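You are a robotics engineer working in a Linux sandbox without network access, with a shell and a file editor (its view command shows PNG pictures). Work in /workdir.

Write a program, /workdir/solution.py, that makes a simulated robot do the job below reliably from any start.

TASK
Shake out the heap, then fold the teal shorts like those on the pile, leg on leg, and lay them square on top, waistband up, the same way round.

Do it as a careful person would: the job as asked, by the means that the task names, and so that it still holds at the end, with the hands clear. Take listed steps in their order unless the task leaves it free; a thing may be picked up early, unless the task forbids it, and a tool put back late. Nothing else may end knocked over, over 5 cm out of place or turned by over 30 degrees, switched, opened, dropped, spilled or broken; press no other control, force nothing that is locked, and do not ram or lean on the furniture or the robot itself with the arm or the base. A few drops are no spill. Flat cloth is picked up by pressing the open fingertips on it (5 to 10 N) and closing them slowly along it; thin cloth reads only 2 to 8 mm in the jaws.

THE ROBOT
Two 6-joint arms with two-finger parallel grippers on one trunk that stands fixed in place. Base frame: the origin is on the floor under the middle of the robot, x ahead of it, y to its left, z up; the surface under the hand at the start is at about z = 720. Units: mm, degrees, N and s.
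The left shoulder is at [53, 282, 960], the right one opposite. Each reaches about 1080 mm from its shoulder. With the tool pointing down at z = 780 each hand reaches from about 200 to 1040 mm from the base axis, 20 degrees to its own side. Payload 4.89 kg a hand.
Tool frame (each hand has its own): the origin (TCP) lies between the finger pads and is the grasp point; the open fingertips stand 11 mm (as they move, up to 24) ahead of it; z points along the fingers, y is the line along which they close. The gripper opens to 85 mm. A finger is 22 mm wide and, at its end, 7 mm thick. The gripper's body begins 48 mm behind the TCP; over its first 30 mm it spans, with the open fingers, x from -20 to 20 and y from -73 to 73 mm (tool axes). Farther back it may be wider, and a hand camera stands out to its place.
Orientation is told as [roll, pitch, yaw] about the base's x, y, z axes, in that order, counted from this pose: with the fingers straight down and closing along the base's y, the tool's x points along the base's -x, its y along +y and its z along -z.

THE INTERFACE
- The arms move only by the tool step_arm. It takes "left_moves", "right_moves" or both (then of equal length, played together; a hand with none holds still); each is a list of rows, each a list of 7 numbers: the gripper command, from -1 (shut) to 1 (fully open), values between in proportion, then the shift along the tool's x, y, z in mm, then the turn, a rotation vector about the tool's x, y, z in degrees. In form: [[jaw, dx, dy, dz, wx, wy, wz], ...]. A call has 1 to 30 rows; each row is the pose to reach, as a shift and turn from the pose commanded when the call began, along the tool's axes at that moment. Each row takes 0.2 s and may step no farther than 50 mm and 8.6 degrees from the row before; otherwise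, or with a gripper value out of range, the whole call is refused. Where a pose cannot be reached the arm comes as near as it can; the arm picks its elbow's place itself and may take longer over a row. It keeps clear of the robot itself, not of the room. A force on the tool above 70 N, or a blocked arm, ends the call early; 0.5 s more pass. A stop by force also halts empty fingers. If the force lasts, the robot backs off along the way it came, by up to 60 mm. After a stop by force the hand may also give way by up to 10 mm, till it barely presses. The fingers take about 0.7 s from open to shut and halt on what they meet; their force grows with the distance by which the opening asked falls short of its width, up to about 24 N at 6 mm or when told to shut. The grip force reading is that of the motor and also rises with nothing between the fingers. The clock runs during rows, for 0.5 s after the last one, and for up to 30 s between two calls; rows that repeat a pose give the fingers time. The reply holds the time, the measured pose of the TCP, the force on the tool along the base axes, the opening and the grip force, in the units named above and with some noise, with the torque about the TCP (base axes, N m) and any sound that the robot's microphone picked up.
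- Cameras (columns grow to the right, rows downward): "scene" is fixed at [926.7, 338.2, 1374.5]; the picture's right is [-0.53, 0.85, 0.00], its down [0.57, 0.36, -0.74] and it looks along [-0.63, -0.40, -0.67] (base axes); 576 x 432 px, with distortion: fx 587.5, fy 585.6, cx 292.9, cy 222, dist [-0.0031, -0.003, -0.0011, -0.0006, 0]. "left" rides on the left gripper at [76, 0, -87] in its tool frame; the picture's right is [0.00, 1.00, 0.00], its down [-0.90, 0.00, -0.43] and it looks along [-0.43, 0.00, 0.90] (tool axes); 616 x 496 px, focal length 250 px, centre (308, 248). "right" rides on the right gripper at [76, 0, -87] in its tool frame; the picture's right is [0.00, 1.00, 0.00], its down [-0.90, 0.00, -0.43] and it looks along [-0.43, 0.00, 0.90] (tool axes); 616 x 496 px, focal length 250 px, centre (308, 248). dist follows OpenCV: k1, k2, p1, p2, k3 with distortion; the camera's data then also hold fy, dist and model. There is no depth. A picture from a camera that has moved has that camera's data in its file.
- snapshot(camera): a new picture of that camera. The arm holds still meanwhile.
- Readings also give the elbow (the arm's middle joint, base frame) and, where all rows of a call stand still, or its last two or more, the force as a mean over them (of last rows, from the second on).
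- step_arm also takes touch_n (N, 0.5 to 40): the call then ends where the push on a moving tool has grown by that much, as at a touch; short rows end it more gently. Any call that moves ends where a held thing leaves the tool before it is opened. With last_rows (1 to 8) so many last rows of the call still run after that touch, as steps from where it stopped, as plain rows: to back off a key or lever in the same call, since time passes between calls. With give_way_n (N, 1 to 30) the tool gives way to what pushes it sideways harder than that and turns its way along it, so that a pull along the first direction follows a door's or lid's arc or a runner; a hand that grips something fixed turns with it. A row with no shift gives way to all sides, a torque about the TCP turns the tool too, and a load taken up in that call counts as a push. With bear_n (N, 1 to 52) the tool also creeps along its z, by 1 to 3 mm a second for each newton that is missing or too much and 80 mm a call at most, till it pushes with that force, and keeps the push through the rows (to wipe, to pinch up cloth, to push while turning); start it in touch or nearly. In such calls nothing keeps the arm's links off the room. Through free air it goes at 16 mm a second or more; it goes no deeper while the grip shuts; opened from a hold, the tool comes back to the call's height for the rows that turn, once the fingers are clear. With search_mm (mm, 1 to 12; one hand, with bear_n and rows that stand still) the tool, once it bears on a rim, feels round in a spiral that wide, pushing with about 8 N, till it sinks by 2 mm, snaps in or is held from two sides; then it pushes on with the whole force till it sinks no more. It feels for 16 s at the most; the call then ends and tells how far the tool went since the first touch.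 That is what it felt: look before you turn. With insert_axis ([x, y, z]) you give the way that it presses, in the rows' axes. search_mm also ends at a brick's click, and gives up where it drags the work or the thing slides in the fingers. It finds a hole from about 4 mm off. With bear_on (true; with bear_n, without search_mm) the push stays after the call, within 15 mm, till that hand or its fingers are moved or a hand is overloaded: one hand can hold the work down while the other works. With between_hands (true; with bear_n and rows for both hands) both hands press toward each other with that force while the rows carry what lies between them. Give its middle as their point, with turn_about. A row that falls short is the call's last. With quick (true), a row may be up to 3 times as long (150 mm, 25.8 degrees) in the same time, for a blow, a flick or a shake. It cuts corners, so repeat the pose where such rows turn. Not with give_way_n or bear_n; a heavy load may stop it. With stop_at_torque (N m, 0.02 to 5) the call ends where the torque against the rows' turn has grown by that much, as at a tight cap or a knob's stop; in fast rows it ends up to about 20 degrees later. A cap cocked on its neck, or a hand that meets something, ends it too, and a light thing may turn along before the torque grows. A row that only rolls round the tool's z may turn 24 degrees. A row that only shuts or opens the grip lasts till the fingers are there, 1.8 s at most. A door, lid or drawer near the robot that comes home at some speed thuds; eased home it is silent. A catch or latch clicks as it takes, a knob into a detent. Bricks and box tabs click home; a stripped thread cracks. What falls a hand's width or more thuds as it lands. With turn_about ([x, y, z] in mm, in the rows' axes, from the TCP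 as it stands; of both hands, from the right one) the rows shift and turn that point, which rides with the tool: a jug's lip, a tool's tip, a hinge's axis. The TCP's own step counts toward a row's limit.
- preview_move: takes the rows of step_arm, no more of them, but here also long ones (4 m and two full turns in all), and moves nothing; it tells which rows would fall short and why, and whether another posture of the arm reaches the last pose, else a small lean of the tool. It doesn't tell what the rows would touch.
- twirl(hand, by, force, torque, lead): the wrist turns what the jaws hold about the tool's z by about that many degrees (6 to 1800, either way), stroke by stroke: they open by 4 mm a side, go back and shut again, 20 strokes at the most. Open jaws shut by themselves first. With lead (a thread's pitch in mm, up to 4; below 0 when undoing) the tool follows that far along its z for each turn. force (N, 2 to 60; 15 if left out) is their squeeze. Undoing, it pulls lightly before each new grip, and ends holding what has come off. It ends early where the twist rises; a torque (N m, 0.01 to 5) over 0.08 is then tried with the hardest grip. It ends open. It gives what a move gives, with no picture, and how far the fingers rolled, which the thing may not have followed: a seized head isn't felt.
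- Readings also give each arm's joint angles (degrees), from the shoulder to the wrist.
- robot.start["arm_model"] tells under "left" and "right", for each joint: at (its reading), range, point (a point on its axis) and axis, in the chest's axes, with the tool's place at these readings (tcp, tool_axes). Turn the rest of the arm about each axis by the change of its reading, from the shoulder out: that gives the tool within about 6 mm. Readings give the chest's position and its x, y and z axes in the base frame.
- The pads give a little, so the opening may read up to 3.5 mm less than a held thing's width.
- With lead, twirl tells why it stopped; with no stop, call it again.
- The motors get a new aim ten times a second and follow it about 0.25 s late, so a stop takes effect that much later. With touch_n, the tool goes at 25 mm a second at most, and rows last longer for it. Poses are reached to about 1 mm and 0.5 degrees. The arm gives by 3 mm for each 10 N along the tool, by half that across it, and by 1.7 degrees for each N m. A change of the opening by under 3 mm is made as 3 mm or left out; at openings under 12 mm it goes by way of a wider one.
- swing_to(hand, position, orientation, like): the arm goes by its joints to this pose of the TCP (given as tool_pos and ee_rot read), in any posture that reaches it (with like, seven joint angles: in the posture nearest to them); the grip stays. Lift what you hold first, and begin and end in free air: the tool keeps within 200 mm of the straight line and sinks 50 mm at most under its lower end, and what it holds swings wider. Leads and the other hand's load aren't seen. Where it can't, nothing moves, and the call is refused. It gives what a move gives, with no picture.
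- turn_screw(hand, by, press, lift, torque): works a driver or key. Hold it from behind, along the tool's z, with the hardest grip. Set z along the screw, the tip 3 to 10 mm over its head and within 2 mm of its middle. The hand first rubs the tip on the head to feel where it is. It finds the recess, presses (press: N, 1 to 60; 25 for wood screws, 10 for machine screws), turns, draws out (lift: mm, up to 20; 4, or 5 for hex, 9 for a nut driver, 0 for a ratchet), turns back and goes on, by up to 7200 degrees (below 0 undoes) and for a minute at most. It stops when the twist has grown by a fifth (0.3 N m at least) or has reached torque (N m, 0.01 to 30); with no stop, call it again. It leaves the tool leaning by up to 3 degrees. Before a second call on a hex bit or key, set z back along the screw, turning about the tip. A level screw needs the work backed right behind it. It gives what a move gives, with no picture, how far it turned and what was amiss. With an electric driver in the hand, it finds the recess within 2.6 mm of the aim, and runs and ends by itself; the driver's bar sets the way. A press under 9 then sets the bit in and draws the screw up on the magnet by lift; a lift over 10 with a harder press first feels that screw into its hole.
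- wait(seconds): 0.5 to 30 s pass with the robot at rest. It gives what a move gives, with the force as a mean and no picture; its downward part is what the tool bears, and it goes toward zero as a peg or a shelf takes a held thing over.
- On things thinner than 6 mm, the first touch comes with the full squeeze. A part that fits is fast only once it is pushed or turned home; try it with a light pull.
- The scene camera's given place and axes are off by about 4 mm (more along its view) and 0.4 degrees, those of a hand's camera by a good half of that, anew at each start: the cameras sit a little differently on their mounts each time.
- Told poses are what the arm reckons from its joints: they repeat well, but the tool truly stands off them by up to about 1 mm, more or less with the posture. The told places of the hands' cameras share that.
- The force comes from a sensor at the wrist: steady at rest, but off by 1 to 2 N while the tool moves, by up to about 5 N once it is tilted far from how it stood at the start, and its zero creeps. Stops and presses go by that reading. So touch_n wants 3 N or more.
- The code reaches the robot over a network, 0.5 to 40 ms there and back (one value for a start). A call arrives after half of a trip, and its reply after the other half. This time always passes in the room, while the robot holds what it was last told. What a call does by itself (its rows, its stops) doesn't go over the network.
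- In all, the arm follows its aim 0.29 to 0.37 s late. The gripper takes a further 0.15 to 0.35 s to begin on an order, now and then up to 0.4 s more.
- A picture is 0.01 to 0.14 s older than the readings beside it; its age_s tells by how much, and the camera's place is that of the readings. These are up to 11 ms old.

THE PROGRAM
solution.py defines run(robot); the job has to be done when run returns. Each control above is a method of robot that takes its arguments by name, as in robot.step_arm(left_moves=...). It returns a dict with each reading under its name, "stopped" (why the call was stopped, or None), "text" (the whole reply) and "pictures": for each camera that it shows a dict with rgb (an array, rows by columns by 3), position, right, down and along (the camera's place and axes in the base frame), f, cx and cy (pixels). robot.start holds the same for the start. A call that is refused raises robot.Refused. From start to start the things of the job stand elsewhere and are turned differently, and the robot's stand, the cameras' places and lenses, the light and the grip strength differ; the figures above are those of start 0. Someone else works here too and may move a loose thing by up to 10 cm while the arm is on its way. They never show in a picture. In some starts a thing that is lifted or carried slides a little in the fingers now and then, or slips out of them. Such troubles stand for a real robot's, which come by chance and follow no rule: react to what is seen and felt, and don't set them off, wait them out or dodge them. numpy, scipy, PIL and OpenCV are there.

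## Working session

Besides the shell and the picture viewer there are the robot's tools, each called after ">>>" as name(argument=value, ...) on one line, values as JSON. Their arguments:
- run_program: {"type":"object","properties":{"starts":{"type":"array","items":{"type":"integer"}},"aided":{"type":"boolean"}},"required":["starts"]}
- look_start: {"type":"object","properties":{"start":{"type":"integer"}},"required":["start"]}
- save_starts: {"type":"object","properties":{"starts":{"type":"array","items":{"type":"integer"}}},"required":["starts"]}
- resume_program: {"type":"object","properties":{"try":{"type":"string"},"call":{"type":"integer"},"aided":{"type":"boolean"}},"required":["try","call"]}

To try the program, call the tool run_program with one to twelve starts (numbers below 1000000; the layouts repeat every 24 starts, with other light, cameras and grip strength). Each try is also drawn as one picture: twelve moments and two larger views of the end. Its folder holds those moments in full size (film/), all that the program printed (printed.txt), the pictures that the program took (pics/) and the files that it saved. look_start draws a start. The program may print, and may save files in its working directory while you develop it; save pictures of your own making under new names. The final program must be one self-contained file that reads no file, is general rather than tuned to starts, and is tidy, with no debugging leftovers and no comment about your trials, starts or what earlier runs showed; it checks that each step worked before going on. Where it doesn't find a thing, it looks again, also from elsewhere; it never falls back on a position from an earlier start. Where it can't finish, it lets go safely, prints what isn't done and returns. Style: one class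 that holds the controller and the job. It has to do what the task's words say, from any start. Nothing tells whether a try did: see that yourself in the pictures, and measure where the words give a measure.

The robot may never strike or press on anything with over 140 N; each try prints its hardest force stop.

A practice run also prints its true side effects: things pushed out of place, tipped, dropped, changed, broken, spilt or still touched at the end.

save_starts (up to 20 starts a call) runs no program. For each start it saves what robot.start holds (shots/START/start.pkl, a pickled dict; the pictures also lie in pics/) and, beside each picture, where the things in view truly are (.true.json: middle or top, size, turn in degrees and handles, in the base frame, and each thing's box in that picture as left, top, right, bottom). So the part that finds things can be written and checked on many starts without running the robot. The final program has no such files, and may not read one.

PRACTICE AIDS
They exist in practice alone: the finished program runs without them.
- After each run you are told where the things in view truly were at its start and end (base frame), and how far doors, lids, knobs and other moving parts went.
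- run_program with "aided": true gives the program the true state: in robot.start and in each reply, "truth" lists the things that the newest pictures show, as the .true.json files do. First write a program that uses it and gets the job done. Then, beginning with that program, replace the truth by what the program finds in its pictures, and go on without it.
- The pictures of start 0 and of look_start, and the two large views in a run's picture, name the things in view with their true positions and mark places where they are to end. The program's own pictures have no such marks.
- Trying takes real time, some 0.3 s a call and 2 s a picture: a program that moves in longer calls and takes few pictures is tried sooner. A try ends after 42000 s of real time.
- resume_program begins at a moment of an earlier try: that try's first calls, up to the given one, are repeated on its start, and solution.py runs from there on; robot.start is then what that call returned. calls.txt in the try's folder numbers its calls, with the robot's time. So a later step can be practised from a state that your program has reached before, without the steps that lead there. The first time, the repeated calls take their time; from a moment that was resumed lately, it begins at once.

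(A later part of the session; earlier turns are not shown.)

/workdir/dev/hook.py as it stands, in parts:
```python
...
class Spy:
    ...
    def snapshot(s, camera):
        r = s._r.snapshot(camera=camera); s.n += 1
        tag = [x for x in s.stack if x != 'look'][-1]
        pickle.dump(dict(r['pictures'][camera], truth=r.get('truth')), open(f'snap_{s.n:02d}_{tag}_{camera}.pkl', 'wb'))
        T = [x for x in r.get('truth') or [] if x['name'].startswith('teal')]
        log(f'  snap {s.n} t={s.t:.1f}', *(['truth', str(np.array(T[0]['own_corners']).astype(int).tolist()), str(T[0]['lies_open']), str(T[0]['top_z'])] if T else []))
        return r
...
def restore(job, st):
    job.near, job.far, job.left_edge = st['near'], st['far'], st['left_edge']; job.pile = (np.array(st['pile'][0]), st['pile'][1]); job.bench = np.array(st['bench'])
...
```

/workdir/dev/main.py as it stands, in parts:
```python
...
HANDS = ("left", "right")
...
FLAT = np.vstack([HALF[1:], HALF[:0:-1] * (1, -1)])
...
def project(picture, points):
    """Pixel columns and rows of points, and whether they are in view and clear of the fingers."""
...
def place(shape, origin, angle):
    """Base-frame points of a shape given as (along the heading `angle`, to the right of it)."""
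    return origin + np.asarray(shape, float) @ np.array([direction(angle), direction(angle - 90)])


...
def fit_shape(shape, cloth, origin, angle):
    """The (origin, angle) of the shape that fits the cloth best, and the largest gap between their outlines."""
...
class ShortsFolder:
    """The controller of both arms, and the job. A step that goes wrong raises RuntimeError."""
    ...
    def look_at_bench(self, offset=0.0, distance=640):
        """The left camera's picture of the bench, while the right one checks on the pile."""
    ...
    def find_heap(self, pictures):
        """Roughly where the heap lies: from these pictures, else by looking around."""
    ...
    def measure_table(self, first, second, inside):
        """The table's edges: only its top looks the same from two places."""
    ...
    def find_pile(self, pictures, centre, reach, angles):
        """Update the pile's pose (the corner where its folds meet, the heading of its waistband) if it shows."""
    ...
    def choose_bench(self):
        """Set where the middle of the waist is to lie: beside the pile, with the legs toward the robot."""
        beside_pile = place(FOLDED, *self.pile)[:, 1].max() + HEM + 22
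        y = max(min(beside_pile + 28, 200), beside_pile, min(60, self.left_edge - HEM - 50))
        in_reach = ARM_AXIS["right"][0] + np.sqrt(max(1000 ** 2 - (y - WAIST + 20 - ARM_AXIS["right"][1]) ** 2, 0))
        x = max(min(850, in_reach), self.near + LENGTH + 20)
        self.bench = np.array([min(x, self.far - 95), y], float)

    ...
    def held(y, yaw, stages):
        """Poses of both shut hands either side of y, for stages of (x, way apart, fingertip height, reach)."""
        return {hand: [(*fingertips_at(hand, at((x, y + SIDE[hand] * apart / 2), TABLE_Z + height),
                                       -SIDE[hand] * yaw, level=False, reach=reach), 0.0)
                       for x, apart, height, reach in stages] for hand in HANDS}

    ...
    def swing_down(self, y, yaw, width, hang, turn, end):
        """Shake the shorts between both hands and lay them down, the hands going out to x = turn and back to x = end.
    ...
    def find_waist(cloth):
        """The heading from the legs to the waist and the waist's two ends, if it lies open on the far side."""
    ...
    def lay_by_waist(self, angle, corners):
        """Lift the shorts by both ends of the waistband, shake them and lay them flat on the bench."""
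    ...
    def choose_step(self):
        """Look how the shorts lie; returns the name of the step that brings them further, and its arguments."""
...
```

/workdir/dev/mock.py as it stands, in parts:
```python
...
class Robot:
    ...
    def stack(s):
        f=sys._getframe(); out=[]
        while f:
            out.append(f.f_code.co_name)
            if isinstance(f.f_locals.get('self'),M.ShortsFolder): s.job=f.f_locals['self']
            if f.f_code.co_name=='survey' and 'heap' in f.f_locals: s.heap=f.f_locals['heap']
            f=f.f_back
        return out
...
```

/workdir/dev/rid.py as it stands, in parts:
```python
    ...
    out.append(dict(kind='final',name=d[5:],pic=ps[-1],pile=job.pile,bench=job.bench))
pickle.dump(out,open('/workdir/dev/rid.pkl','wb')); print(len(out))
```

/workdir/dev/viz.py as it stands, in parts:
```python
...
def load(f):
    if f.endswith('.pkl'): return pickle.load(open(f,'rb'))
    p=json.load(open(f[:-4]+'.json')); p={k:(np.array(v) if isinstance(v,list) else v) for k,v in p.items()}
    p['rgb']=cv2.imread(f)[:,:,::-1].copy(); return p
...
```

View /workdir/pics/m.png

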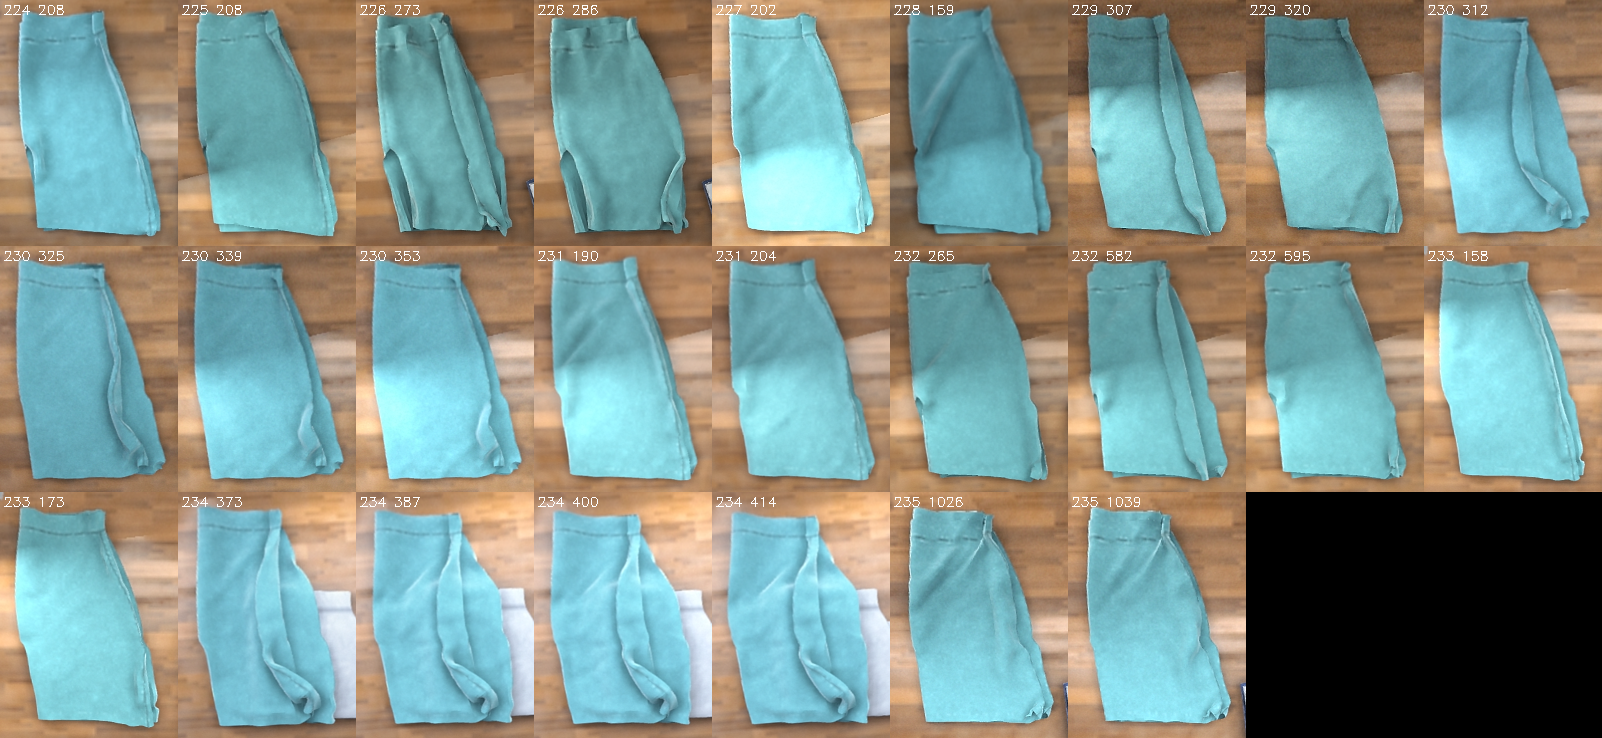

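```bash
cd /workdir; ls runs/058_start228 runs/057_start219; cat runs/057_start219/printed.txt | tail -20; cat dev/fin.py | head -40; cat dev/wid2.py | head -30
```

```text
runs/057_start219:
calls.txt
film.png
printed.txt
solution.py

runs/058_start228:
calls.txt
film
film.png
pics
printed.txt
solution.py
Trying again: the shorts do not lie neatly on the pile
Done: the shorts lie folded on the pile.
import sys,glob,re; sys.path.insert(0,'/workdir/dev')
from viz import *
import main as M
# fin.py cols res rundirs : last result picture in the pile's frame, with the pile's outline
cols=int(sys.argv[1]); res=float(sys.argv[2]); ims=[]
for d in sys.argv[3:]:
    fs=sorted(glob.glob(d+'/snap_*lies_neatly*.pkl'))
    if not fs: continue
    f=fs[-1]; p=load(f); L=open(d+'/log.txt').read()
    m=re.findall(r'PILE \(\[(-?\d+), (-?\d+)\], (-?[\d.]+)\)',L); T=[t for t in p.get('truth') or [] if 'grey' in t['name']]
    if m: o=np.array(m[-1][:2],float); a=float(m[-1][2])
    else:
        o,a=eval(re.findall(r"'pile': (\(.*?\)), 'bench'",L)[0]); o=np.array(o)
    us=np.arange(330,-50,-res); vs=np.arange(-45,345,res); Q=M.place(np.stack(np.meshgrid(us,vs,indexing='ij'),-1),o,a)
    uv=proj(p,np.dstack([Q,np.full(Q.shape[:2],760)])).astype(np.float32); im=cv2.remap(p['rgb'],uv[...,0],uv[...,1],cv2.INTER_CUBIC)[:,:,::-1].copy()
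    cv2.polylines(im,[np.round(np.c_[(M.FOLDED[:,1]+45)/res,(330-M.FOLDED[:,0])/res]).astype(np.int32)],True,(0,0,255),1)
    cv2.putText(im,d.split('/')[-1],(3,14),0,0.5,(255,255,255),1); ims.append(im)
while len(ims)%cols: ims.append(np.zeros_like(ims[0]))
cv2.imwrite('/workdir/pics/m.png',np.vstack([np.hstack(ims[i:i+cols]) for i in range(0,len(ims),cols)]))
import sys,glob,json,re,cv2,numpy as np; sys.path.insert(0,'/workdir/dev')
import main as M
from scipy.ndimage import binary_fill_holes
def pic(f):
    j=json.load(open(f[:-4]+'.json')); p={k:(np.array(v,float) if isinstance(v,list) else v) for k,v in j.items()}
    p['rgb']=cv2.imread(f)[:,:,::-1].copy(); return p
num=lambda f:int(f.split('/')[-1].split('_')[0])
class R: start={h+k:v for h in M.HANDS for k,v in (('_tool_pos',[0,0,0]),('_ee_rot',[0,0,0]),('_width',85))}; Refused=KeyError
rows=[]
for d in sys.argv[1:]:
    fs=sorted(glob.glob(d+'/pics/*.png'),key=num); job=M.ShortsFolder(R)
    ps=[pic(f) for f in fs if 'scene' not in f]; fs=[f for f in fs if 'scene' not in f]
    rights=[ps[3],ps[5]]; job.bench=np.array([830.,100]); heap=job.find_heap({'scene':pic(d+'/pics/000_scene.png'),'left':ps[0] if 'left' in fs[0] else ps[1]})
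    job.measure_table(ps[2],ps[4],heap); job.find_pile(rights,heap-(130,330),560,range(0,360,10)); job.choose_bench()
    if job.bench[1]>275: job.shift_bench_onto_pile()
    out=[]
    for i in range(6,len(fs)-1):
        if 'left' in fs[i] and num(fs[i+1])==num(fs[i])+1 and abs(ps[i]['right'][1])>0.8:
            try: c=job.cloth(ps[i])
            except RuntimeError: continue
            if ps[i]['position'][2]>1300:
                o,a,g=M.fit_shape(M.FLAT,c,job.bench,0.)
                if g<60:
                    P=M.local(c,o,a); w=P[P[:,0]>-35,1]; m=(w.max()+w.min())/2
                    out.append('FL%.0f[%.0f|%.0f w%.0f]'%(g,m-P[:,1].min(),P[:,1].max()-m,np.ptp(w)/2))
            else:
                o,a,g=M.fit_shape(M.HALF,c,job.bench,0.); P=M.local(c,o,a)
                if g<40: out.append('H[W%.0f w%.0f]'%(P[:,1].max()-P[P[:,0]>-270,1].min(),np.ptp(P[P[:,0]>-35,1])))
    print(d[5:],*out)
```

```bash
cd /workdir; cat > dev/rid3.py <<'EOF'
import sys,cv2,numpy as np,pickle; sys.path.insert(0,'/workdir/dev')
import main as M
out=pickle.load(open('/workdir/dev/rid.pkl','rb')); ims=[]
for e in out:
    if e['kind']!='flat': continue
    picture,origin,angle=e['pic'],e['o'],e['a']
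    us=np.arange(40,-510,-2.8); vs=np.arange(-350,350,2.8); Q=M.place(np.stack(np.meshgrid(us,vs,indexing='ij'),-1),origin,angle)
    c,r,_=M.project(picture,np.dstack([Q,np.full(Q.shape[:2],730)])); im=cv2.remap(picture['rgb'],c,r,cv2.INTER_CUBIC)[:,:,::-1].copy()
    cv2.putText(im,e['name'][9:]+' g%.0f y%.0f'%(e['g'],e['bench'][1]),(3,14),0,0.45,(255,255,255),1); ims.append(im)
cols=6
while len(ims)%cols: ims.append(np.zeros_like(ims[0]))
cv2.imwrite('/workdir/pics/m.png',np.vstack([np.hstack(ims[i:i+cols]) for i in range(0,len(ims),cols)]))
EOF
python3 dev/rid3.py
```

```text
(no output)
```

View /workdir/pics/m.png

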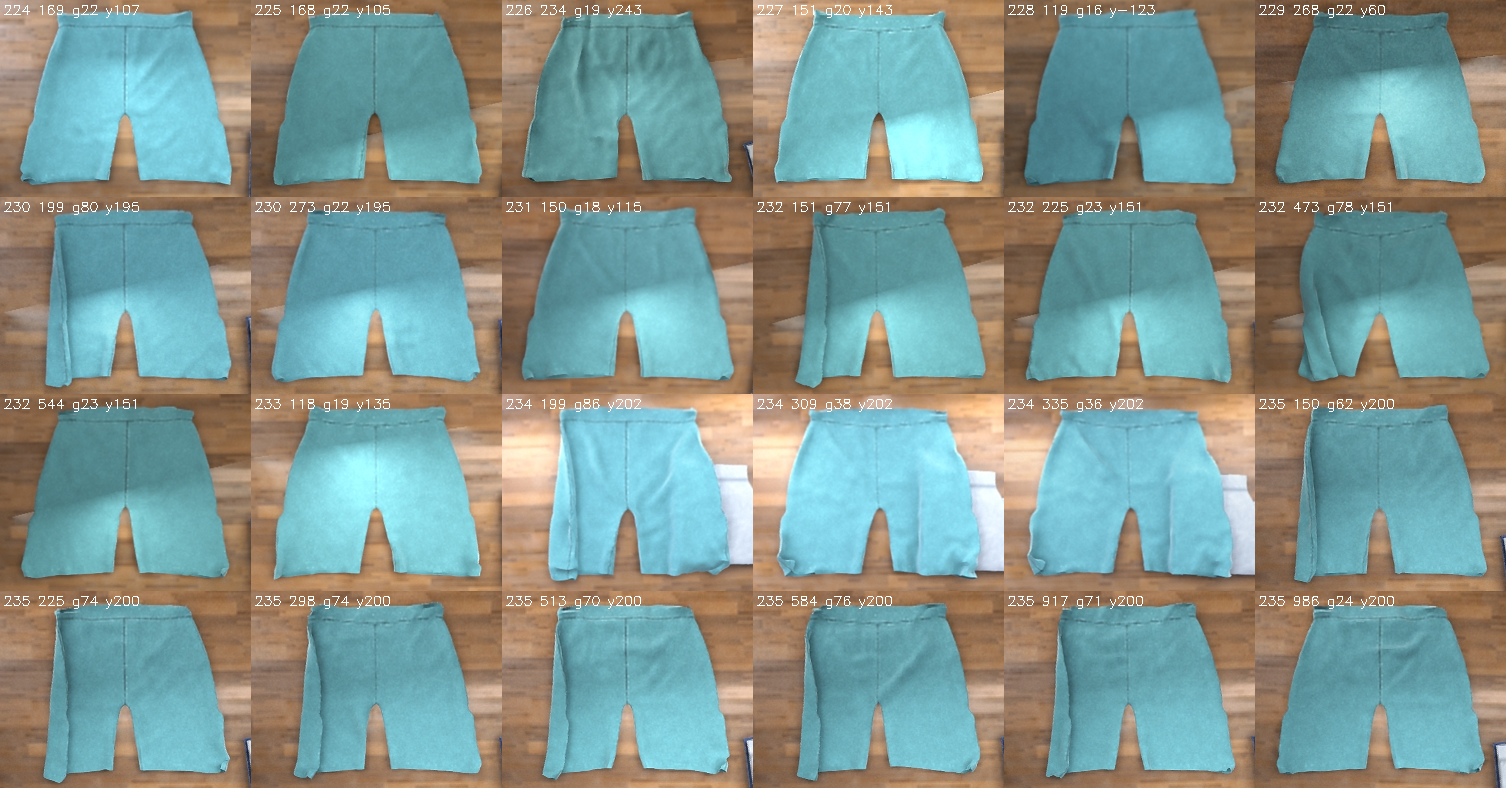

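```bash
cd /workdir; grep -v preview runs/058_start235/calls.txt | awk '$1+0>=125 && $1+0<=152' | cut -c1-220; echo; grep -v preview runs/058_start235/calls.txt | awk '$1+0>=960 && $1+0<=988' | cut -c1-220; echo; grep -v preview runs/058_start224/calls.txt | awk '$1+0>=145 && $1+0<=170' | cut -c1-220
cat > /tmp/t.py <<'EOF'
import sys,numpy as np,pickle; sys.path.insert(0,'/workdir/dev')
import main as M
out=pickle.load(open('/workdir/dev/rid.pkl','rb'))
for e in out:
    if e['kind']!='final': continue
    b=e['bench']; turn=b[0]-460; end=b[0]-5; hang=460; width=330
    stages=[(turn+210,width,620,M.BRISK),(turn+210,width,hang+75,M.BRISK)]+[(turn + back, width, hang + rise, M.BRISK) for back, rise in ((140, 68), (70, 61), (0, 55), (70, -35), (140, -125))]
    stages += list(np.linspace(stages[-1], (end, width, 34, M.REACH), 8)[1:])
    g=M.ShortsFolder.held(b[1],90,stages)
    print(e['name'],b.round())
    for h in M.HANDS: print('   ',h,[int(round(np.degrees(np.arccos(-a[2,2])))) for p,a,_ in g[h]])
EOF
python3 /tmp/t.py
```

```text
127 166.5 s step_arm
128 166.5 s snapshot
129 166.5 s snapshot
131 168.0 s step_arm
133 171.4 s step_arm
135 173.4 s step_arm
136 175.5 s step_arm
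138 180.1 s step_arm
140 183.8 s step_arm
142 189.9 s step_arm
144 192.6 s step_arm
145 192.6 s snapshot
147 195.2 s step_arm
149 197.1 s step_arm
150 200.0 s step_arm
152 201.3 s step_arm

961 1234.5 s step_arm
963 1235.8 s step_arm
966 1238.2 s step_arm
967 1238.2 s snapshot
968 1238.3 s snapshot
970 1242.1 s step_arm
972 1244.9 s step_arm
974 1246.0 s step_arm
976 1247.1 s step_arm
979 1250.3 s step_arm
980 1250.4 s snapshot
981 1250.4 s snapshot
983 1253.8 s step_arm
985 1255.8 s step_arm
986 1259.9 s step_arm
988 1262.0 s step_arm

145 186.0 s snapshot
159 191.9 s step_arm
161 192.9 s step_arm
163 194.9 s step_arm
164 196.7 s step_arm
166 197.6 s step_arm
168 198.8 s step_arm
170 205.7 s step_arm
058_start224 [824. 107.]
    left [12, 0, 0, 0, 0, 0, 0, 0, 0, 0, 0, 0, 0, 0]
    right [24, 9, 0, 0, 0, 0, 0, 0, 0, 0, 0, 0, 0, 0]
058_start225 [850. 105.]
    left [15, 0, 0, 0, 0, 0, 0, 0, 0, 0, 0, 0, 0, 0]
    right [27, 12, 3, 0, 0, 0, 0, 0, 0, 0, 0, 0, 0, 0]
058_start226 [820. 243.]
    left [9, 0, 0, 0, 3, 0, 0, 0, 0, 0, 0, 0, 0, 0]
    right [33, 21, 12, 6, 0, 0, 0, 0, 0, 0, 0, 0, 0, 3]
058_start227 [850. 143.]
    left [15, 0, 0, 0, 0, 0, 0, 0, 0, 0, 0, 0, 0, 0]
    right [27, 15, 6, 0, 0, 0, 0, 0, 0, 0, 0, 0, 0, 0]
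058_start228 [ 850. -123.]
    left [27, 15, 6, 0, 0, 0, 0, 0, 0, 0, 0, 0, 0, 0]
    right [15, 0, 0, 0, 0, 0, 0, 0, 0, 0, 0, 0, 0, 0]
058_start229 [850.  60.]
    left [18, 0, 0, 0, 0, 0, 0, 0, 0, 0, 0, 0, 0, 0]
    right [24, 9, 0, 0, 0, 0, 0, 0, 0, 0, 0, 0, 0, 0]
058_start230 [850. 195.]
    left [12, 0, 0, 0, 0, 0, 0, 0, 0, 0, 0, 0, 0, 0]
    right [33, 21, 12, 3, 0, 0, 0, 0, 0, 0, 0, 0, 0, 3]
058_start231 [850. 115.]
    left [15, 0, 0, 0, 0, 0, 0, 0, 0, 0, 0, 0, 0, 0]
    right [27, 12, 3, 0, 0, 0, 0, 0, 0, 0, 0, 0, 0, 0]
058_start232 [850. 151.]
    left [15, 0, 0, 0, 0, 0, 0, 0, 0, 0, 0, 0, 0, 0]
    right [30, 15, 6, 0, 0, 0, 0, 0, 0, 0, 0, 0, 0, 0]
058_start233 [850. 135.]
    left [15, 0, 0, 0, 0, 0, 0, 0, 0, 0, 0, 0, 0, 0]
    right [27, 15, 6, 0, 0, 0, 0, 0, 0, 0, 0, 0, 0, 0]
058_start234 [850. 202.]
    left [12, 0, 0, 0, 0, 0, 0, 0, 0, 0, 0, 0, 0, 0]
    right [33, 21, 12, 3, 0, 0, 0, 0, 0, 0, 0, 0, 0, 3]
058_start235 [804. 200.]
    left [6, 0, 0, 0, 6, 0, 0, 0, 0, 0, 0, 0, 0, 0]
    right [30, 15, 6, 0, 0, 0, 0, 0, 0, 0, 0, 0, 0, 0]
```

```bash
cd /workdir; cat > /tmp/t.py <<'EOF'
import sys,glob,numpy as np,pickle
out=pickle.load(open('/workdir/dev/rid.pkl','rb'))
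num=lambda f:int(f.split('/')[-1].split('_')[0])
for e in out:
    if e['kind']!='flat': continue
    d,n=e['name'].split(); n=int(n)
    ns=sorted(num(f) for f in glob.glob('runs/'+d+'/pics/*.png') if num(f)>0)
    L=[l.split() for l in open('runs/'+d+'/calls.txt') if l[0].isdigit()]
    sn=[i for i,l in enumerate(L) if l[3]=='snapshot']; k=ns.index(n)
    seg=[l for l in L[sn[k-1]:sn[k]] if l[3]!='preview_move']
    print(e['name'][9:].ljust(9),'g%3.0f'%e['g'],e['bench'].round(),'from call',seg[0][0],np.diff([float(l[1]) for l in seg]).round(1))
EOF
python3 /tmp/t.py
```

```text
224 169   g 22 [824. 107.] from call 121 [4.6 1.9 3.1 2.4 2.7 2.2 2.6 3.9 2.4 1.2 3.6]
225 168   g 22 [850. 105.] from call 121 [3.9 2.5 6.1 1.8 2.8 2.3 2.  3.3 2.  1.4 3.8]
226 234   g 19 [820. 243.] from call 181 [4.  2.6 3.2 1.8 2.8 2.4 2.  3.2 2.  1.3 3.6]
227 151   g 20 [850. 143.] from call 105 [3.8 2.  2.9 1.7 2.6 2.2 1.9 4.  2.6 1.3 4.4]
228 119   g 16 [ 850. -123.] from call 77 [3.8 2.1 2.8 1.8 2.9 2.3 2.8 3.2 1.7 1.3 3.7]
229 268   g 22 [850.  60.] from call 213 [4.4 2.  3.4 1.7 2.6 2.9 2.7 3.2 1.5 1.2 3.5]
230 199   g 80 [850. 195.] from call 149 [3.4 1.9 6.  1.8 2.6 2.2 1.8 3.2 1.6 1.4 3.2]
230 273   g 22 [850. 195.] from call 217 [4.3 1.9 2.6 2.5 2.6 3.  2.6 3.4 1.4 2.  3.3]
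231 150   g 18 [850. 115.] from call 105 [3.6 2.  2.3 1.8 2.6 2.4 1.9 3.9 2.6 1.3 3.5]
232 151   g 77 [850. 151.] from call 105 [3.5 2.5 3.5 1.8 2.9 3.  2.8 4.  2.5 1.3 3.7]
232 225   g 23 [850. 151.] from call 173 [4.3 2.  3.5 1.7 2.7 3.  2.8 3.2 1.8 1.2 3.8]
232 473   g 78 [850. 151.] from call 408 [3.8 2.  6.  2.  2.8 3.  2.8 3.2 1.5 1.3 3.7]
232 544   g 23 [850. 151.] from call 476 [3.7 2.  3.3 1.8 3.9 2.1 1.9 4.  2.6 1.3 3.6]
233 118   g 19 [850. 135.] from call 77 [3.6 2.2 3.4 1.8 2.9 2.9 2.7 3.  1.7 1.2 4.1]
234 199   g 86 [850. 202.] from call 149 [3.6 2.2 6.1 1.7 3.1 2.2 1.9 3.3 2.1 1.4 3.3]
234 309   g 38 [850. 202.] from call 251 [3.6 2.1 2.8 2.  3.  2.2 1.9 3.4 1.7 1.4 3.3]
234 335   g 36 [850. 202.] from call 275 [3.5 3.  6.1 2.6 2.8 2.2 1.9 3.3 1.5 1.3 3.4]
235 150   g 62 [804. 200.] from call 105 [3.6 6.8 6.  1.7 2.7 2.2 1.9 3.9 2.6 1.3 3.5]
235 225   g 74 [804. 200.] from call 173 [3.2 6.7 2.7 1.8 2.7 3.2 2.7 3.3 1.6 1.3 3.5]
235 298   g 74 [804. 200.] from call 241 [4.8 2.  2.9 2.5 2.7 3.  2.8 3.2 1.7 1.3 3.5]
235 513   g 70 [804. 200.] from call 445 [3.8 2.1 3.  1.8 2.9 2.3 2.8 4.  2.7 1.3 3.5]
235 584   g 76 [804. 200.] from call 513 [3.8 2.  3.3 1.6 2.9 3.  2.8 3.2 1.7 1.3 3.6]
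235 917   g 71 [804. 200.] from call 837 [3.8 2.  3.5 1.8 2.9 2.2 2.7 4.  2.6 1.3 3.5]
235 986   g 24 [804. 200.] from call 905 [3.9 2.2 2.1 1.7 2.8 2.3 2.8 3.2 1.7 1.3 3.5]
```

View /workdir/runs/058_start235/film.png

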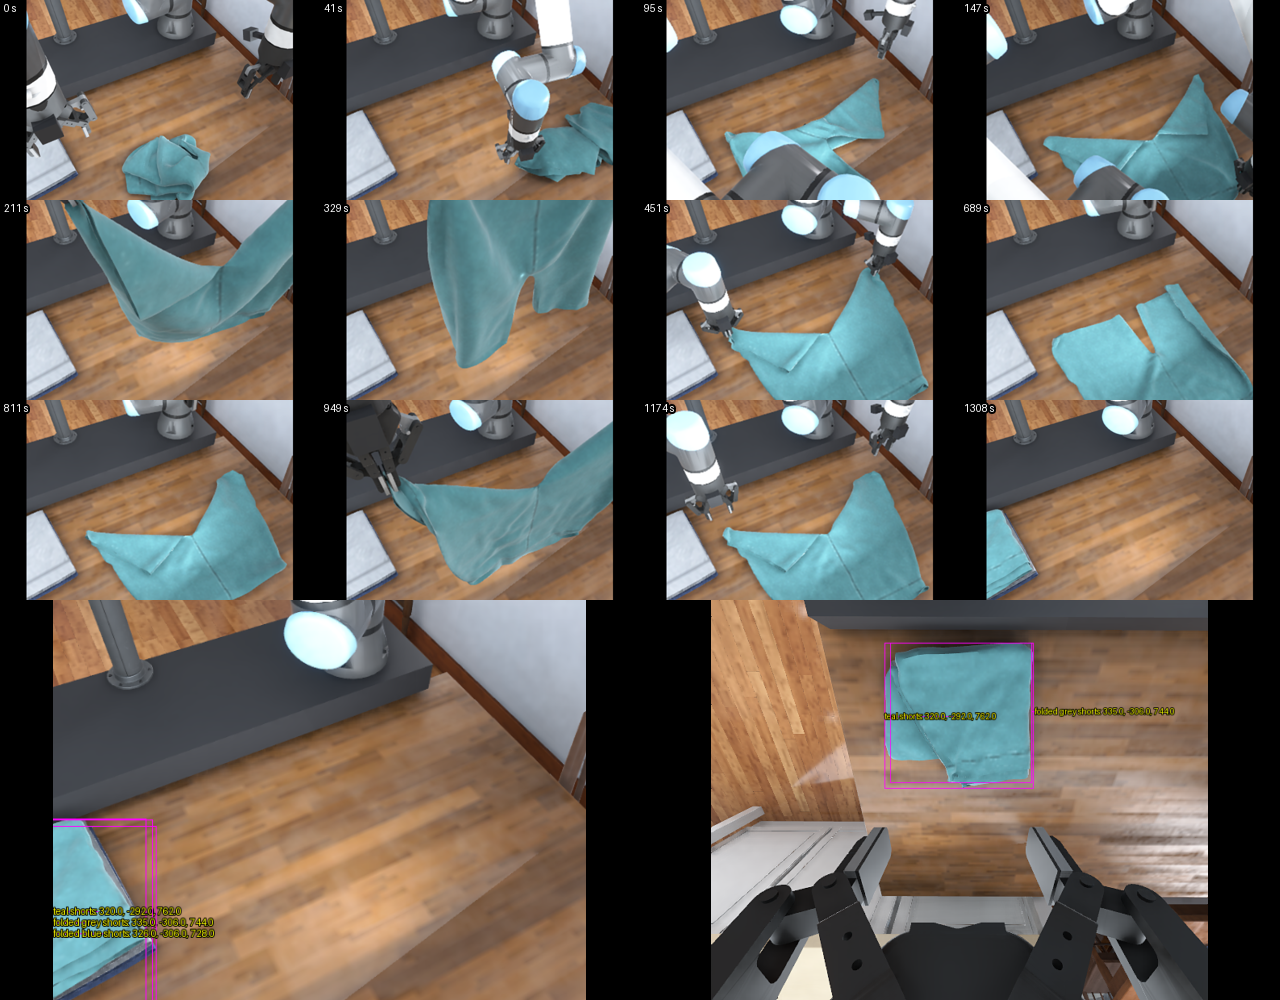

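```bash
cd /workdir; cat dev/hook.py; ls dev; ls runs/058_start235/film; grep -v preview runs/058_start235/calls.txt | awk '$1+0>=98 && $1+0<=130' | cut -c1-220; head -3 runs/058_start235/calls.txt
```

```text
# ---- development hook
import pickle, time, traceback
CAP = 420
LOG = open('log.txt', 'w', buffering=1)
def _fmt(x):
    if isinstance(x, np.ndarray): return f'<{x.shape}>' if x.size > 8 else str(np.round(x).astype(int).tolist())
    if isinstance(x, dict): return '<pic>' if 'rgb' in x else '{' + ', '.join(f'{k}:{_fmt(v)}' for k, v in x.items()) + '}'
    if isinstance(x, (list, tuple)): return '(' + ', '.join(map(_fmt, x)) + ')'
    if isinstance(x, (float, np.floating)): return f'{x:.2f}' if abs(x) < 10 else f'{x:.0f}'
    return str(x)[:60]
def log(*a): print(*[x if isinstance(x, str) else _fmt(x) for x in a], file=LOG)
class Spy:
    def __init__(s, r): s._r = r; s.n = 0; s.t = r.start['t']; s.stack = ['']; s.calls = 0
    def __getattr__(s, k): return getattr(s._r, k)
    def step_arm(s, **k):
        if s.t - s._r.start['t'] > CAP: raise SystemError('time cap')
        t0 = s.t; r = s._r.step_arm(**k); s.t = r['t']; s.calls += 1
        why = [l[:230] for l in r['text'].split('\n') if 'out of reach' in l]
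        if k.get('quick') and s.stack[-1] == 'swing_down': log('  swing took', s.t - t0)
        if why or r['stopped']: log('  !!', s.stack[-1], str(r['stopped']), *why)
        if 'bear_n' in k: log('  bear', *[f"{h[0]} {_fmt(np.array(r[h+'_tool_pos']))} F{_fmt(np.array(r[h+'_ft_force']))} w{r[h+'_width']}" for h in HANDS if h + '_moves' in k])
        return r
    def preview_move(s, **k):
        r = s._r.preview_move(**k)
        if 'fall short' in r['text'] and s.stack[-1] != 'plan_fold' and not getattr(s, 'quiet', 0): log('  preview', s.stack[-1], r['text'][:200].replace('\n', '|'))
        return r
    def snapshot(s, camera):
        r = s._r.snapshot(camera=camera); s.n += 1
        tag = [x for x in s.stack if x != 'look'][-1]
        pickle.dump(dict(r['pictures'][camera], truth=r.get('truth')), open(f'snap_{s.n:02d}_{tag}_{camera}.pkl', 'wb'))
        T = [x for x in r.get('truth') or [] if x['name'].startswith('teal')]
        log(f'  snap {s.n} t={s.t:.1f}', *(['truth', str(np.array(T[0]['own_corners']).astype(int).tolist()), str(T[0]['lies_open']), str(T[0]['top_z'])] if T else []))
        return r
QUIET = {'adopt_measured_pose', 'rows', 'play', 'waypoints', 'move', 'can', 'first_possible', 'set_gap', 'lifted_axes', 'rest', 'look', 'viewpoint', 'cloth', 'pile_centre', 'hanging_point', 'from_side', 'side_views', 'upright_grip', 'grip_at', 'release', 'fit_pile', 'holds', 'work', 'check_hold', 'run_of', 'fold_plans', 'fold_path', 'pile_path', 'pile_view', 'choose_bench', 'look_at_bench', 'pinch', 'find_heap', 'measure_table', 'between_hands', 'carry', 'find_pile', 'clear', 'gap_to_pile', 'ends', 'legs_apart', 'lies_across', 'choose_step', 'held', 'level', 'finger_room', 'tracks', 'preview', 'travel'}
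def _plan(r):
    P = r[2][OTHER[r[0]]]; return f'lean{np.degrees(np.arccos(min(1, -P[2][1][2, 2]))):.0f} yaw{yaw_of(P[2][1]):.0f} lead{np.linalg.norm(P[3][0] - P[2][0]):.0f}'
def _wrap(job, spy, name):
    f = getattr(job, name)
    def g(*a, **k):
        spy.stack.append(name); t0 = spy.t
        try:
            r = f(*a, **k); log(f'{t0:.1f}-{spy.t:.1f}', name, '' if name in ('find_pile', 'measure_table') else a, '->', (r and (r[0], r[1], _plan(r))) if name == 'plan_fold' else job.pile if name == 'find_pile' and r else r, *(['PILE', job.pile] if name == 'lies_neatly' else []), *(['w', [job.reading[h + '_width'] for h in HANDS]] if name in ('shake', 'catch_lowest_corner', 'pick_up') else []))
            if name in ('survey',): log('  STATE', repr(dict(near=job.near and float(job.near), far=job.far and float(job.far), left_edge=job.left_edge and float(job.left_edge), pile=job.pile and (job.pile[0].round(1).tolist(), job.pile[1]), bench=None if job.bench is None else job.bench.round(1).tolist())))
            return r
        except Exception as e: log(f'{t0:.1f}-{spy.t:.1f}', name, 'RAISED', str(e)[:200]); raise
        finally: spy.stack.pop()
    setattr(job, name, g)
_fit = fit_shape
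def fit_shape(shape, *a):
    r = _fit(shape, *a); P = local(a[0], *a[1:]); shape is FOLDED and log('  edges', P.min(0) - FOLDED.min(0), P.max(0) - FOLDED.max(0)); log('  fit', 'FLAT' if shape is FLAT else 'HALF' if shape is HALF else 'FOLDED', r); return r
def restore(job, st):
    job.near, job.far, job.left_edge = st['near'], st['far'], st['left_edge']; job.pile = (np.array(st['pile'][0]), st['pile'][1]); job.bench = np.array(st['bench'])
def dev_job(job): job.work()
def run(robot):
    spy = Spy(robot); job = ShortsFolder(spy)
    for name in vars(ShortsFolder):
        if not name.startswith('_') and name not in QUIET: _wrap(job, spy, name)
    try: dev_job(job)
    except Exception as e: log(traceback.format_exc()); print('EXC', str(e)[:100])
base.py
chk.py
cls.py
common.py
cv.py
dig.py
e1.py
e10.py
e11.py
e2.py
e3.py
e4.py
e5.py
e6.py
e7.py
e8.py
e9.py
ed.py
fin.py
half.py
hook.py
lap.py
lg.sh
main.py
main_v1.py
main_v2.py
main_v3.py
main_v4.py
main_v5.py
main_v6.py
main_v7.py
main_v8.py
mk.sh
mock.py
mont.py
om.py
p1.py
rid.pkl
rid.py
rid2.py
rid3.py
seg.py
show.sh
st.py
story.sh
t1.py
t2.py
tab.py
v.sh
v1.py
viz.py
wid.py
wid2.py
x1.py
x2.py
x3.py
x4.py
x5.py
x6.py
x7.py
x8.py
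zoom.py
00_0s.png
01_41s.png
02_95s.png
03_147s.png
04_211s.png
05_329s.png
06_451s.png
07_689s.png
08_811s.png
09_949s.png
10_1174s.png
11_1308s.png
98 125.7 s step_arm
100 127.0 s step_arm
103 130.3 s step_arm
104 130.3 s snapshot
105 130.3 s snapshot
107 133.9 s step_arm
109 140.7 s step_arm
110 146.7 s step_arm
112 148.4 s step_arm
114 151.1 s step_arm
116 153.3 s step_arm
118 155.2 s step_arm
120 159.1 s step_arm
122 161.7 s step_arm
124 163.0 s step_arm
127 166.5 s step_arm
128 166.5 s snapshot
129 166.5 s snapshot
1 0.0 s preview_move
2 0.1 s preview_move
3 3.3 s step_arm
```

```bash
cd /workdir; cat > dev/state.py <<'EOF'
import sys,glob,json,cv2,numpy as np; sys.path.insert(0,'/workdir/dev')
import main as M
def pic(f):
    j=json.load(open(f[:-4]+'.json')); p={k:(np.array(v,float) if isinstance(v,list) else v) for k,v in j.items()}
    p['rgb']=cv2.imread(f)[:,:,::-1].copy(); return p
num=lambda f:int(f.split('/')[-1].split('_')[0])
class R: start={h+k:v for h in M.HANDS for k,v in (('_tool_pos',[0,0,0]),('_ee_rot',[0,0,0]),('_width',85))}; Refused=KeyError
for d in sys.argv[1:]:
    fs=[f for f in sorted(glob.glob(d+'/pics/*.png'),key=num) if 'scene' not in f][:6]; job=M.ShortsFolder(R); ps=[pic(f) for f in fs]
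    job.bench=np.array([830.,100]); heap=job.find_heap({'scene':pic(d+'/pics/000_scene.png'),'left':ps[0] if 'left' in fs[0] else ps[1]})
    job.measure_table(ps[2],ps[4],heap); job.find_pile([ps[3],ps[5]],heap-(130,330),560,range(0,360,10)); job.choose_bench()
    print('STATE =',repr(dict(near=float(job.near),far=float(job.far),left_edge=float(job.left_edge),pile=(job.pile[0].round(1).tolist(),job.pile[1]),bench=job.bench.round(1).tolist())))
EOF
for n in 230 232 234 235; do python3 dev/state.py runs/058_start$n > dev/state$n.txt; cat dev/state$n.txt; done
mkdir -p keep; cp -r runs/058_start23[0245] keep/ 
cat > dev/x9.py <<'EOF'
def dev_job(job):
    restore(job, STATE); job.steps = ['shake_out', 'take_both_legs']
    carry = job.carry; n = [0]
    def spy_carry(goals, step=47.0):
        carry(goals, step); n[0] += 1
        for c in ('scene', 'left', 'right'): job.robot.snapshot(camera=c)
    job.carry = spy_carry
    name, *args = job.choose_step(); print(name)
    job.steps.append(name); getattr(job, name)(*args)
    cloth = job.cloth(job.look_at_bench()); print('gap', fit_shape(FLAT, cloth, job.bench, 0.0)[2])
    raise SystemExit
EOF
cat dev/main.py dev/hook.py dev/state235.txt dev/x9.py | sed 's/    raise SystemExit//' > solution.py
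```

```text
STATE = {'near': 221.0, 'far': 1007.0, 'left_edge': 677.1153184165232, 'pile': ([304.1, -179.3], 4.0), 'bench': [850.0, 195.2]}
STATE = {'near': 209.0, 'far': 995.0, 'left_edge': 627.2959381044487, 'pile': ([291.3, -223.1], 4.0), 'bench': [850.0, 151.4]}
STATE = {'near': 325.0, 'far': 1115.0, 'left_edge': 934.3826714801444, 'pile': ([426.4, 92.0], -3.0), 'bench': [810.0, 417.0]}
STATE = {'near': 160.0, 'far': 899.0, 'left_edge': 625.1986531986532, 'pile': ([188.7, -174.2], 6.0), 'bench': [804.0, 200.0]}
```

>>> resume_program(try="058_start235", call=105)

```text
start 235: the program ran to its end; ended at 163 s after 38 calls; force stops 0; side effects: none; picture: runs/059_start235/film.png
truly, at the start (base frame, mm): teal shorts middle [577.0, 116.0, 752.0], its own corners (two of the hem, then the upper outer ends) [[568.0, 164.0, 721.0], [469.0, 113.0, 721.0], [498.0, 1.0, 725.0], [634.0, 33.0, 723.0]], the middle of its top edge [514.0, 62.0, 721.0], 18% lying open; folded grey shorts middle [335.0, -306.0, 744.0], turned -83.0 degrees; folded blue shorts middle [326.0, -306.0, 728.0], turned -84.0 degrees
truly, at the end (base frame, mm): teal shorts middle [583.0, 200.0, 724.0], its own corners (two of the hem, then the upper outer ends) [[339.0, 485.0, 724.0], [356.0, -91.0, 731.0], [817.0, 25.0, 732.0], [816.0, 381.0, 731.0]], the middle of its top edge [815.0, 195.0, 723.0], 92% lying open; folded grey shorts middle [335.0, -306.0, 744.0], turned -83.0 degrees; folded blue shorts middle [326.0, -306.0, 728.0], turned -84.0 degrees
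lay_by_waist
gap 18.386581912014123
```

```bash
cd /workdir; cat runs/059_start235/log.txt | cut -c1-200; cat > dev/sn.py <<'EOF'
import sys,glob,pickle,cv2,numpy as np
cols=int(sys.argv[1]); ims=[]
for f in sys.argv[2:]:
    p=pickle.load(open(f,'rb')); im=cv2.resize(p['rgb'][:,:,::-1],(480,380),interpolation=cv2.INTER_AREA); cv2.putText(im,f[5:],(3,14),0,0.4,(0,0,255),1); ims.append(im)
while len(ims)%cols: ims.append(np.zeros_like(ims[0]))
cv2.imwrite('/workdir/pics/m.png',np.vstack([np.hstack(ims[i:i+cols]) for i in range(0,len(ims),cols)]))
EOF
python3 dev/sn.py 3 runs/059_start235/snap_0[3-9]* runs/059_start235/snap_1[01]*
```

```text
  snap 1 t=131.4
  snap 2 t=131.4
131.4-131.4 find_waist (<(42166, 2)>) -> (-2.03, {left:[781, 391], right:[768, 28]})
  bear l [774, 375, 747] F[-2, 0, 8] w10.1 r [762, 46, 747] F[0, 1, 8] w3.6
  snap 3 t=146.5
  snap 4 t=146.5
  snap 5 t=146.5
  snap 6 t=149.4
  snap 7 t=149.4
  snap 8 t=149.4
149.4-151.8 shake ((left, right)) -> None w (10, 3.60)
  snap 9 t=153.7
  snap 10 t=153.7
  snap 11 t=153.7
  swing took 3.30
146.5-159.9 swing_down (200, 90, 327, 460, 344, 799) -> None
131.4-159.9 lay_by_waist (-2.03, {left:[781, 391], right:[768, 28]}) -> None
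  snap 12 t=163.4
  snap 13 t=163.4
  fit FLAT ([813, 197], 0.70, 18)
```

View /workdir/pics/m.png

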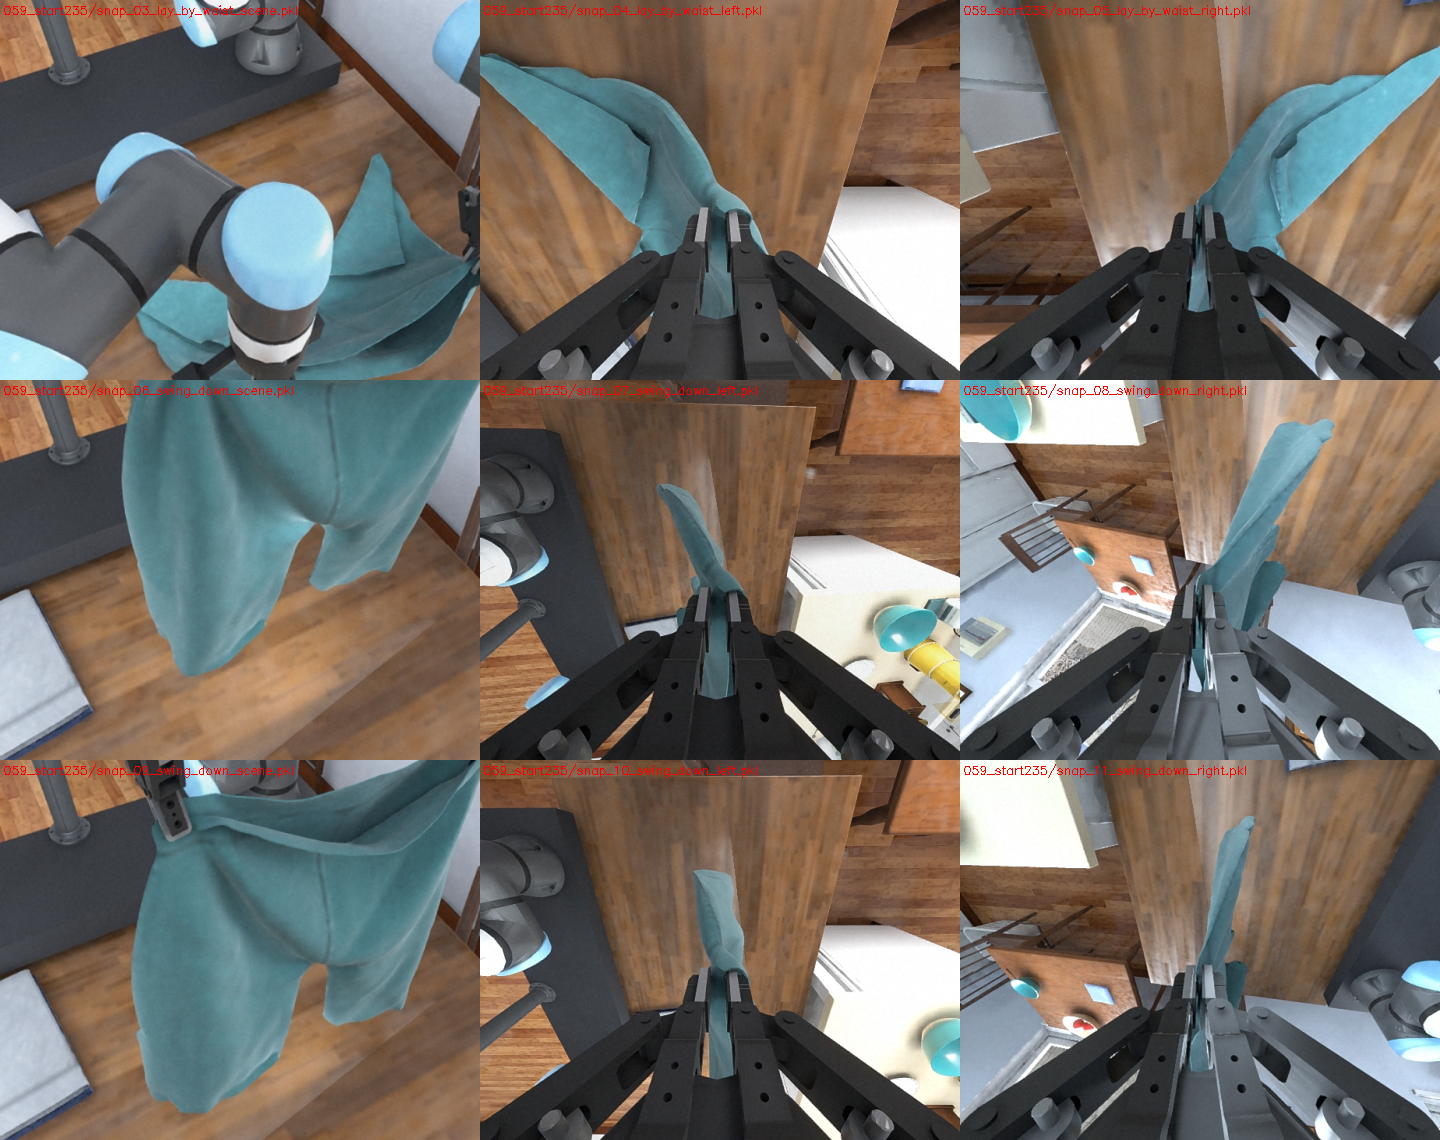

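```bash
cd /workdir; cat > dev/x9.py <<'EOF'
def dev_job(job):
    restore(job, STATE); job.steps = ['shake_out', 'take_both_legs']
    carry = job.carry
    def spy_carry(goals, step=47.0):
        carry(goals, step)
        if job.steps[-1] == 'lay_by_waist': job.robot.snapshot(camera='left')
    job.carry = spy_carry
    name, *args = job.choose_step(); print(name)
    job.steps.append(name); getattr(job, name)(*args)
    for k in range(3):
        cloth = job.cloth(job.look_at_bench()); print('gap', fit_shape(FLAT, cloth, job.bench, 0.0)[2])
        w = job.find_waist(cloth)
        if k == 2 or not w: break
        job.lay_by_waist(*w)
EOF
cat dev/main.py dev/hook.py dev/state235.txt dev/x9.py > solution.py
```

```text
(no output)
```

>>> resume_program(try="058_start235", call=105)

```text
start 235: the program ran to its end; ended at 230 s after 86 calls; force stops 0; side effects: none; picture: runs/060_start235/film.png
truly, at the start (base frame, mm): teal shorts middle [577.0, 116.0, 752.0], its own corners (two of the hem, then the upper outer ends) [[568.0, 164.0, 721.0], [469.0, 113.0, 721.0], [498.0, 1.0, 725.0], [634.0, 33.0, 723.0]], the middle of its top edge [514.0, 62.0, 721.0], 18% lying open; folded grey shorts middle [335.0, -306.0, 744.0], turned -83.0 degrees; folded blue shorts middle [326.0, -306.0, 728.0], turned -84.0 degrees
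truly, at the end (base frame, mm): teal shorts middle [589.0, 189.0, 724.0], its own corners (two of the hem, then the upper outer ends) [[336.0, 460.0, 724.0], [366.0, -102.0, 731.0], [823.0, 27.0, 733.0], [815.0, 375.0, 729.0]], the middle of its top edge [820.0, 191.0, 723.0], 92% lying open; folded grey shorts middle [335.0, -306.0, 744.0], turned -83.0 degrees; folded blue shorts middle [326.0, -306.0, 728.0], turned -84.0 degrees
lay_by_waist
gap 18.446231791931787
gap 18.53675744467863
gap 19.76803805656699
```

```bash
cd /workdir; grep -E "bear|swing took|find_waist" runs/060_start235/log.txt | cut -c1-200; cat > dev/x9.py <<'EOF'
def dev_job(job):
    restore(job, STATE); job.steps = ['shake_out', 'take_both_legs', 'lay_by_waist']
    carry = job.carry
    def spy_carry(goals, step=47.0):
        carry(goals, step)
        for c in ('scene', 'left', 'right'): job.robot.snapshot(camera=c)
    job.carry = spy_carry
    release = job.release
    def spy_release(*a):
        for c in ('scene', 'left', 'right'): job.robot.snapshot(camera=c)
        release(*a)
    job.release = spy_release
    print([job.reading[h + k] for h in HANDS for k in ('_tool_pos', '_ee_rot', '_width')])
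    width = job.position['left'][1] - job.position['right'][1]
    job.swing_down(job.bench[1], 90, width, 460, job.bench[0] - 460, job.bench[0] - 5)
    cloth = job.cloth(job.look_at_bench()); print('gap', fit_shape(FLAT, cloth, job.bench, 0.0)[2])
EOF
cat dev/main.py dev/hook.py dev/state235.txt dev/x9.py > solution.py
```

```text
131.4-131.4 find_waist (<(42140, 2)>) -> (-2.15, {left:[782, 392], right:[768, 28]})
  bear l [775, 377, 747] F[-1, 0, 6] w10.1 r [762, 46, 747] F[0, 1, 8] w3.6
  swing took 3.30
163.2-163.2 find_waist (<(55230, 2)>) -> (-0.38, {left:[821, 376], right:[819, 15]})
  bear l [809, 366, 749] F[-2, -1, 8] w10.5 r [807, 28, 747] F[-3, 3, 11] w4.0
  swing took 3.00
194.7-194.7 find_waist (<(55008, 2)>) -> (1.85, {left:[816, 370], right:[828, 14]})
  bear l [806, 355, 749] F[-2, -4, 10] w10.5 r [815, 28, 748] F[-2, 6, 9] w4.0
  swing took 3.10
229.8-229.8 find_waist (<(55292, 2)>) -> (0.81, {left:[821, 375], right:[826, 16]})
```

>>> resume_program(try="058_start235", call=112)

```text
start 235: the program ran to its end; ended at 168 s after 26 calls; force stops 0; side effects: none; picture: runs/061_start235/film.png
truly, at the start (base frame, mm): teal shorts middle [577.0, 116.0, 752.0], its own corners (two of the hem, then the upper outer ends) [[568.0, 164.0, 721.0], [469.0, 113.0, 721.0], [498.0, 1.0, 725.0], [634.0, 33.0, 723.0]], the middle of its top edge [514.0, 62.0, 721.0], 18% lying open; folded grey shorts middle [335.0, -306.0, 744.0], turned -83.0 degrees; folded blue shorts middle [326.0, -306.0, 728.0], turned -84.0 degrees
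truly, at the end (base frame, mm): teal shorts middle [587.0, 207.0, 724.0], its own corners (two of the hem, then the upper outer ends) [[348.0, 496.0, 734.0], [350.0, -77.0, 731.0], [820.0, 23.0, 732.0], [820.0, 385.0, 730.0]], the middle of its top edge [824.0, 206.0, 723.0], 93% lying open; folded grey shorts middle [335.0, -306.0, 744.0], turned -83.0 degrees; folded blue shorts middle [326.0, -306.0, 728.0], turned -84.0 degrees
[[704.3, 375.2, 939.8], [0.1, 0.2, -90.3], 2.7, [704.0, 46.0, 938.3], [-0.3, 0.3, 90.0], 4.8]
gap 17.079775400890625
```

```bash
cd /workdir; cat runs/061_start235/log.txt | cut -c1-200; cat > dev/x9.py <<'EOF'
def dev_job(job):
    restore(job, STATE); job.steps = ['shake_out', 'take_both_legs', 'lay_by_waist']
    release = job.release
    def spy_release(*a):
        for c in ('scene', 'left', 'right'): job.robot.snapshot(camera=c)
        release(*a)
    job.release = spy_release
    width = job.position['left'][1] - job.position['right'][1]
    job.swing_down(job.bench[1], 90, width, 460, job.bench[0] - 460, job.bench[0] - 5)
    cloth = job.cloth(job.look_at_bench()); print('gap', fit_shape(FLAT, cloth, job.bench, 0.0)[2])
EOF
cat dev/main.py dev/hook.py dev/state235.txt dev/x9.py > solution.py
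```

```text
  snap 1 t=151.1
  snap 2 t=151.1
  snap 3 t=151.1
151.1-153.4 shake ((left, right)) -> None w (2.70, 4.80)
  snap 4 t=155.3
  snap 5 t=155.3
  snap 6 t=155.3
  swing took 4.00
  snap 7 t=159.3
  snap 8 t=159.3
  snap 9 t=159.3
148.4-163.2 swing_down (200, 90, 329, 460, 344, 799) -> None
  snap 10 t=167.6
  snap 11 t=167.6
  fit FLAT ([817, 199], -0.45, 17)
```

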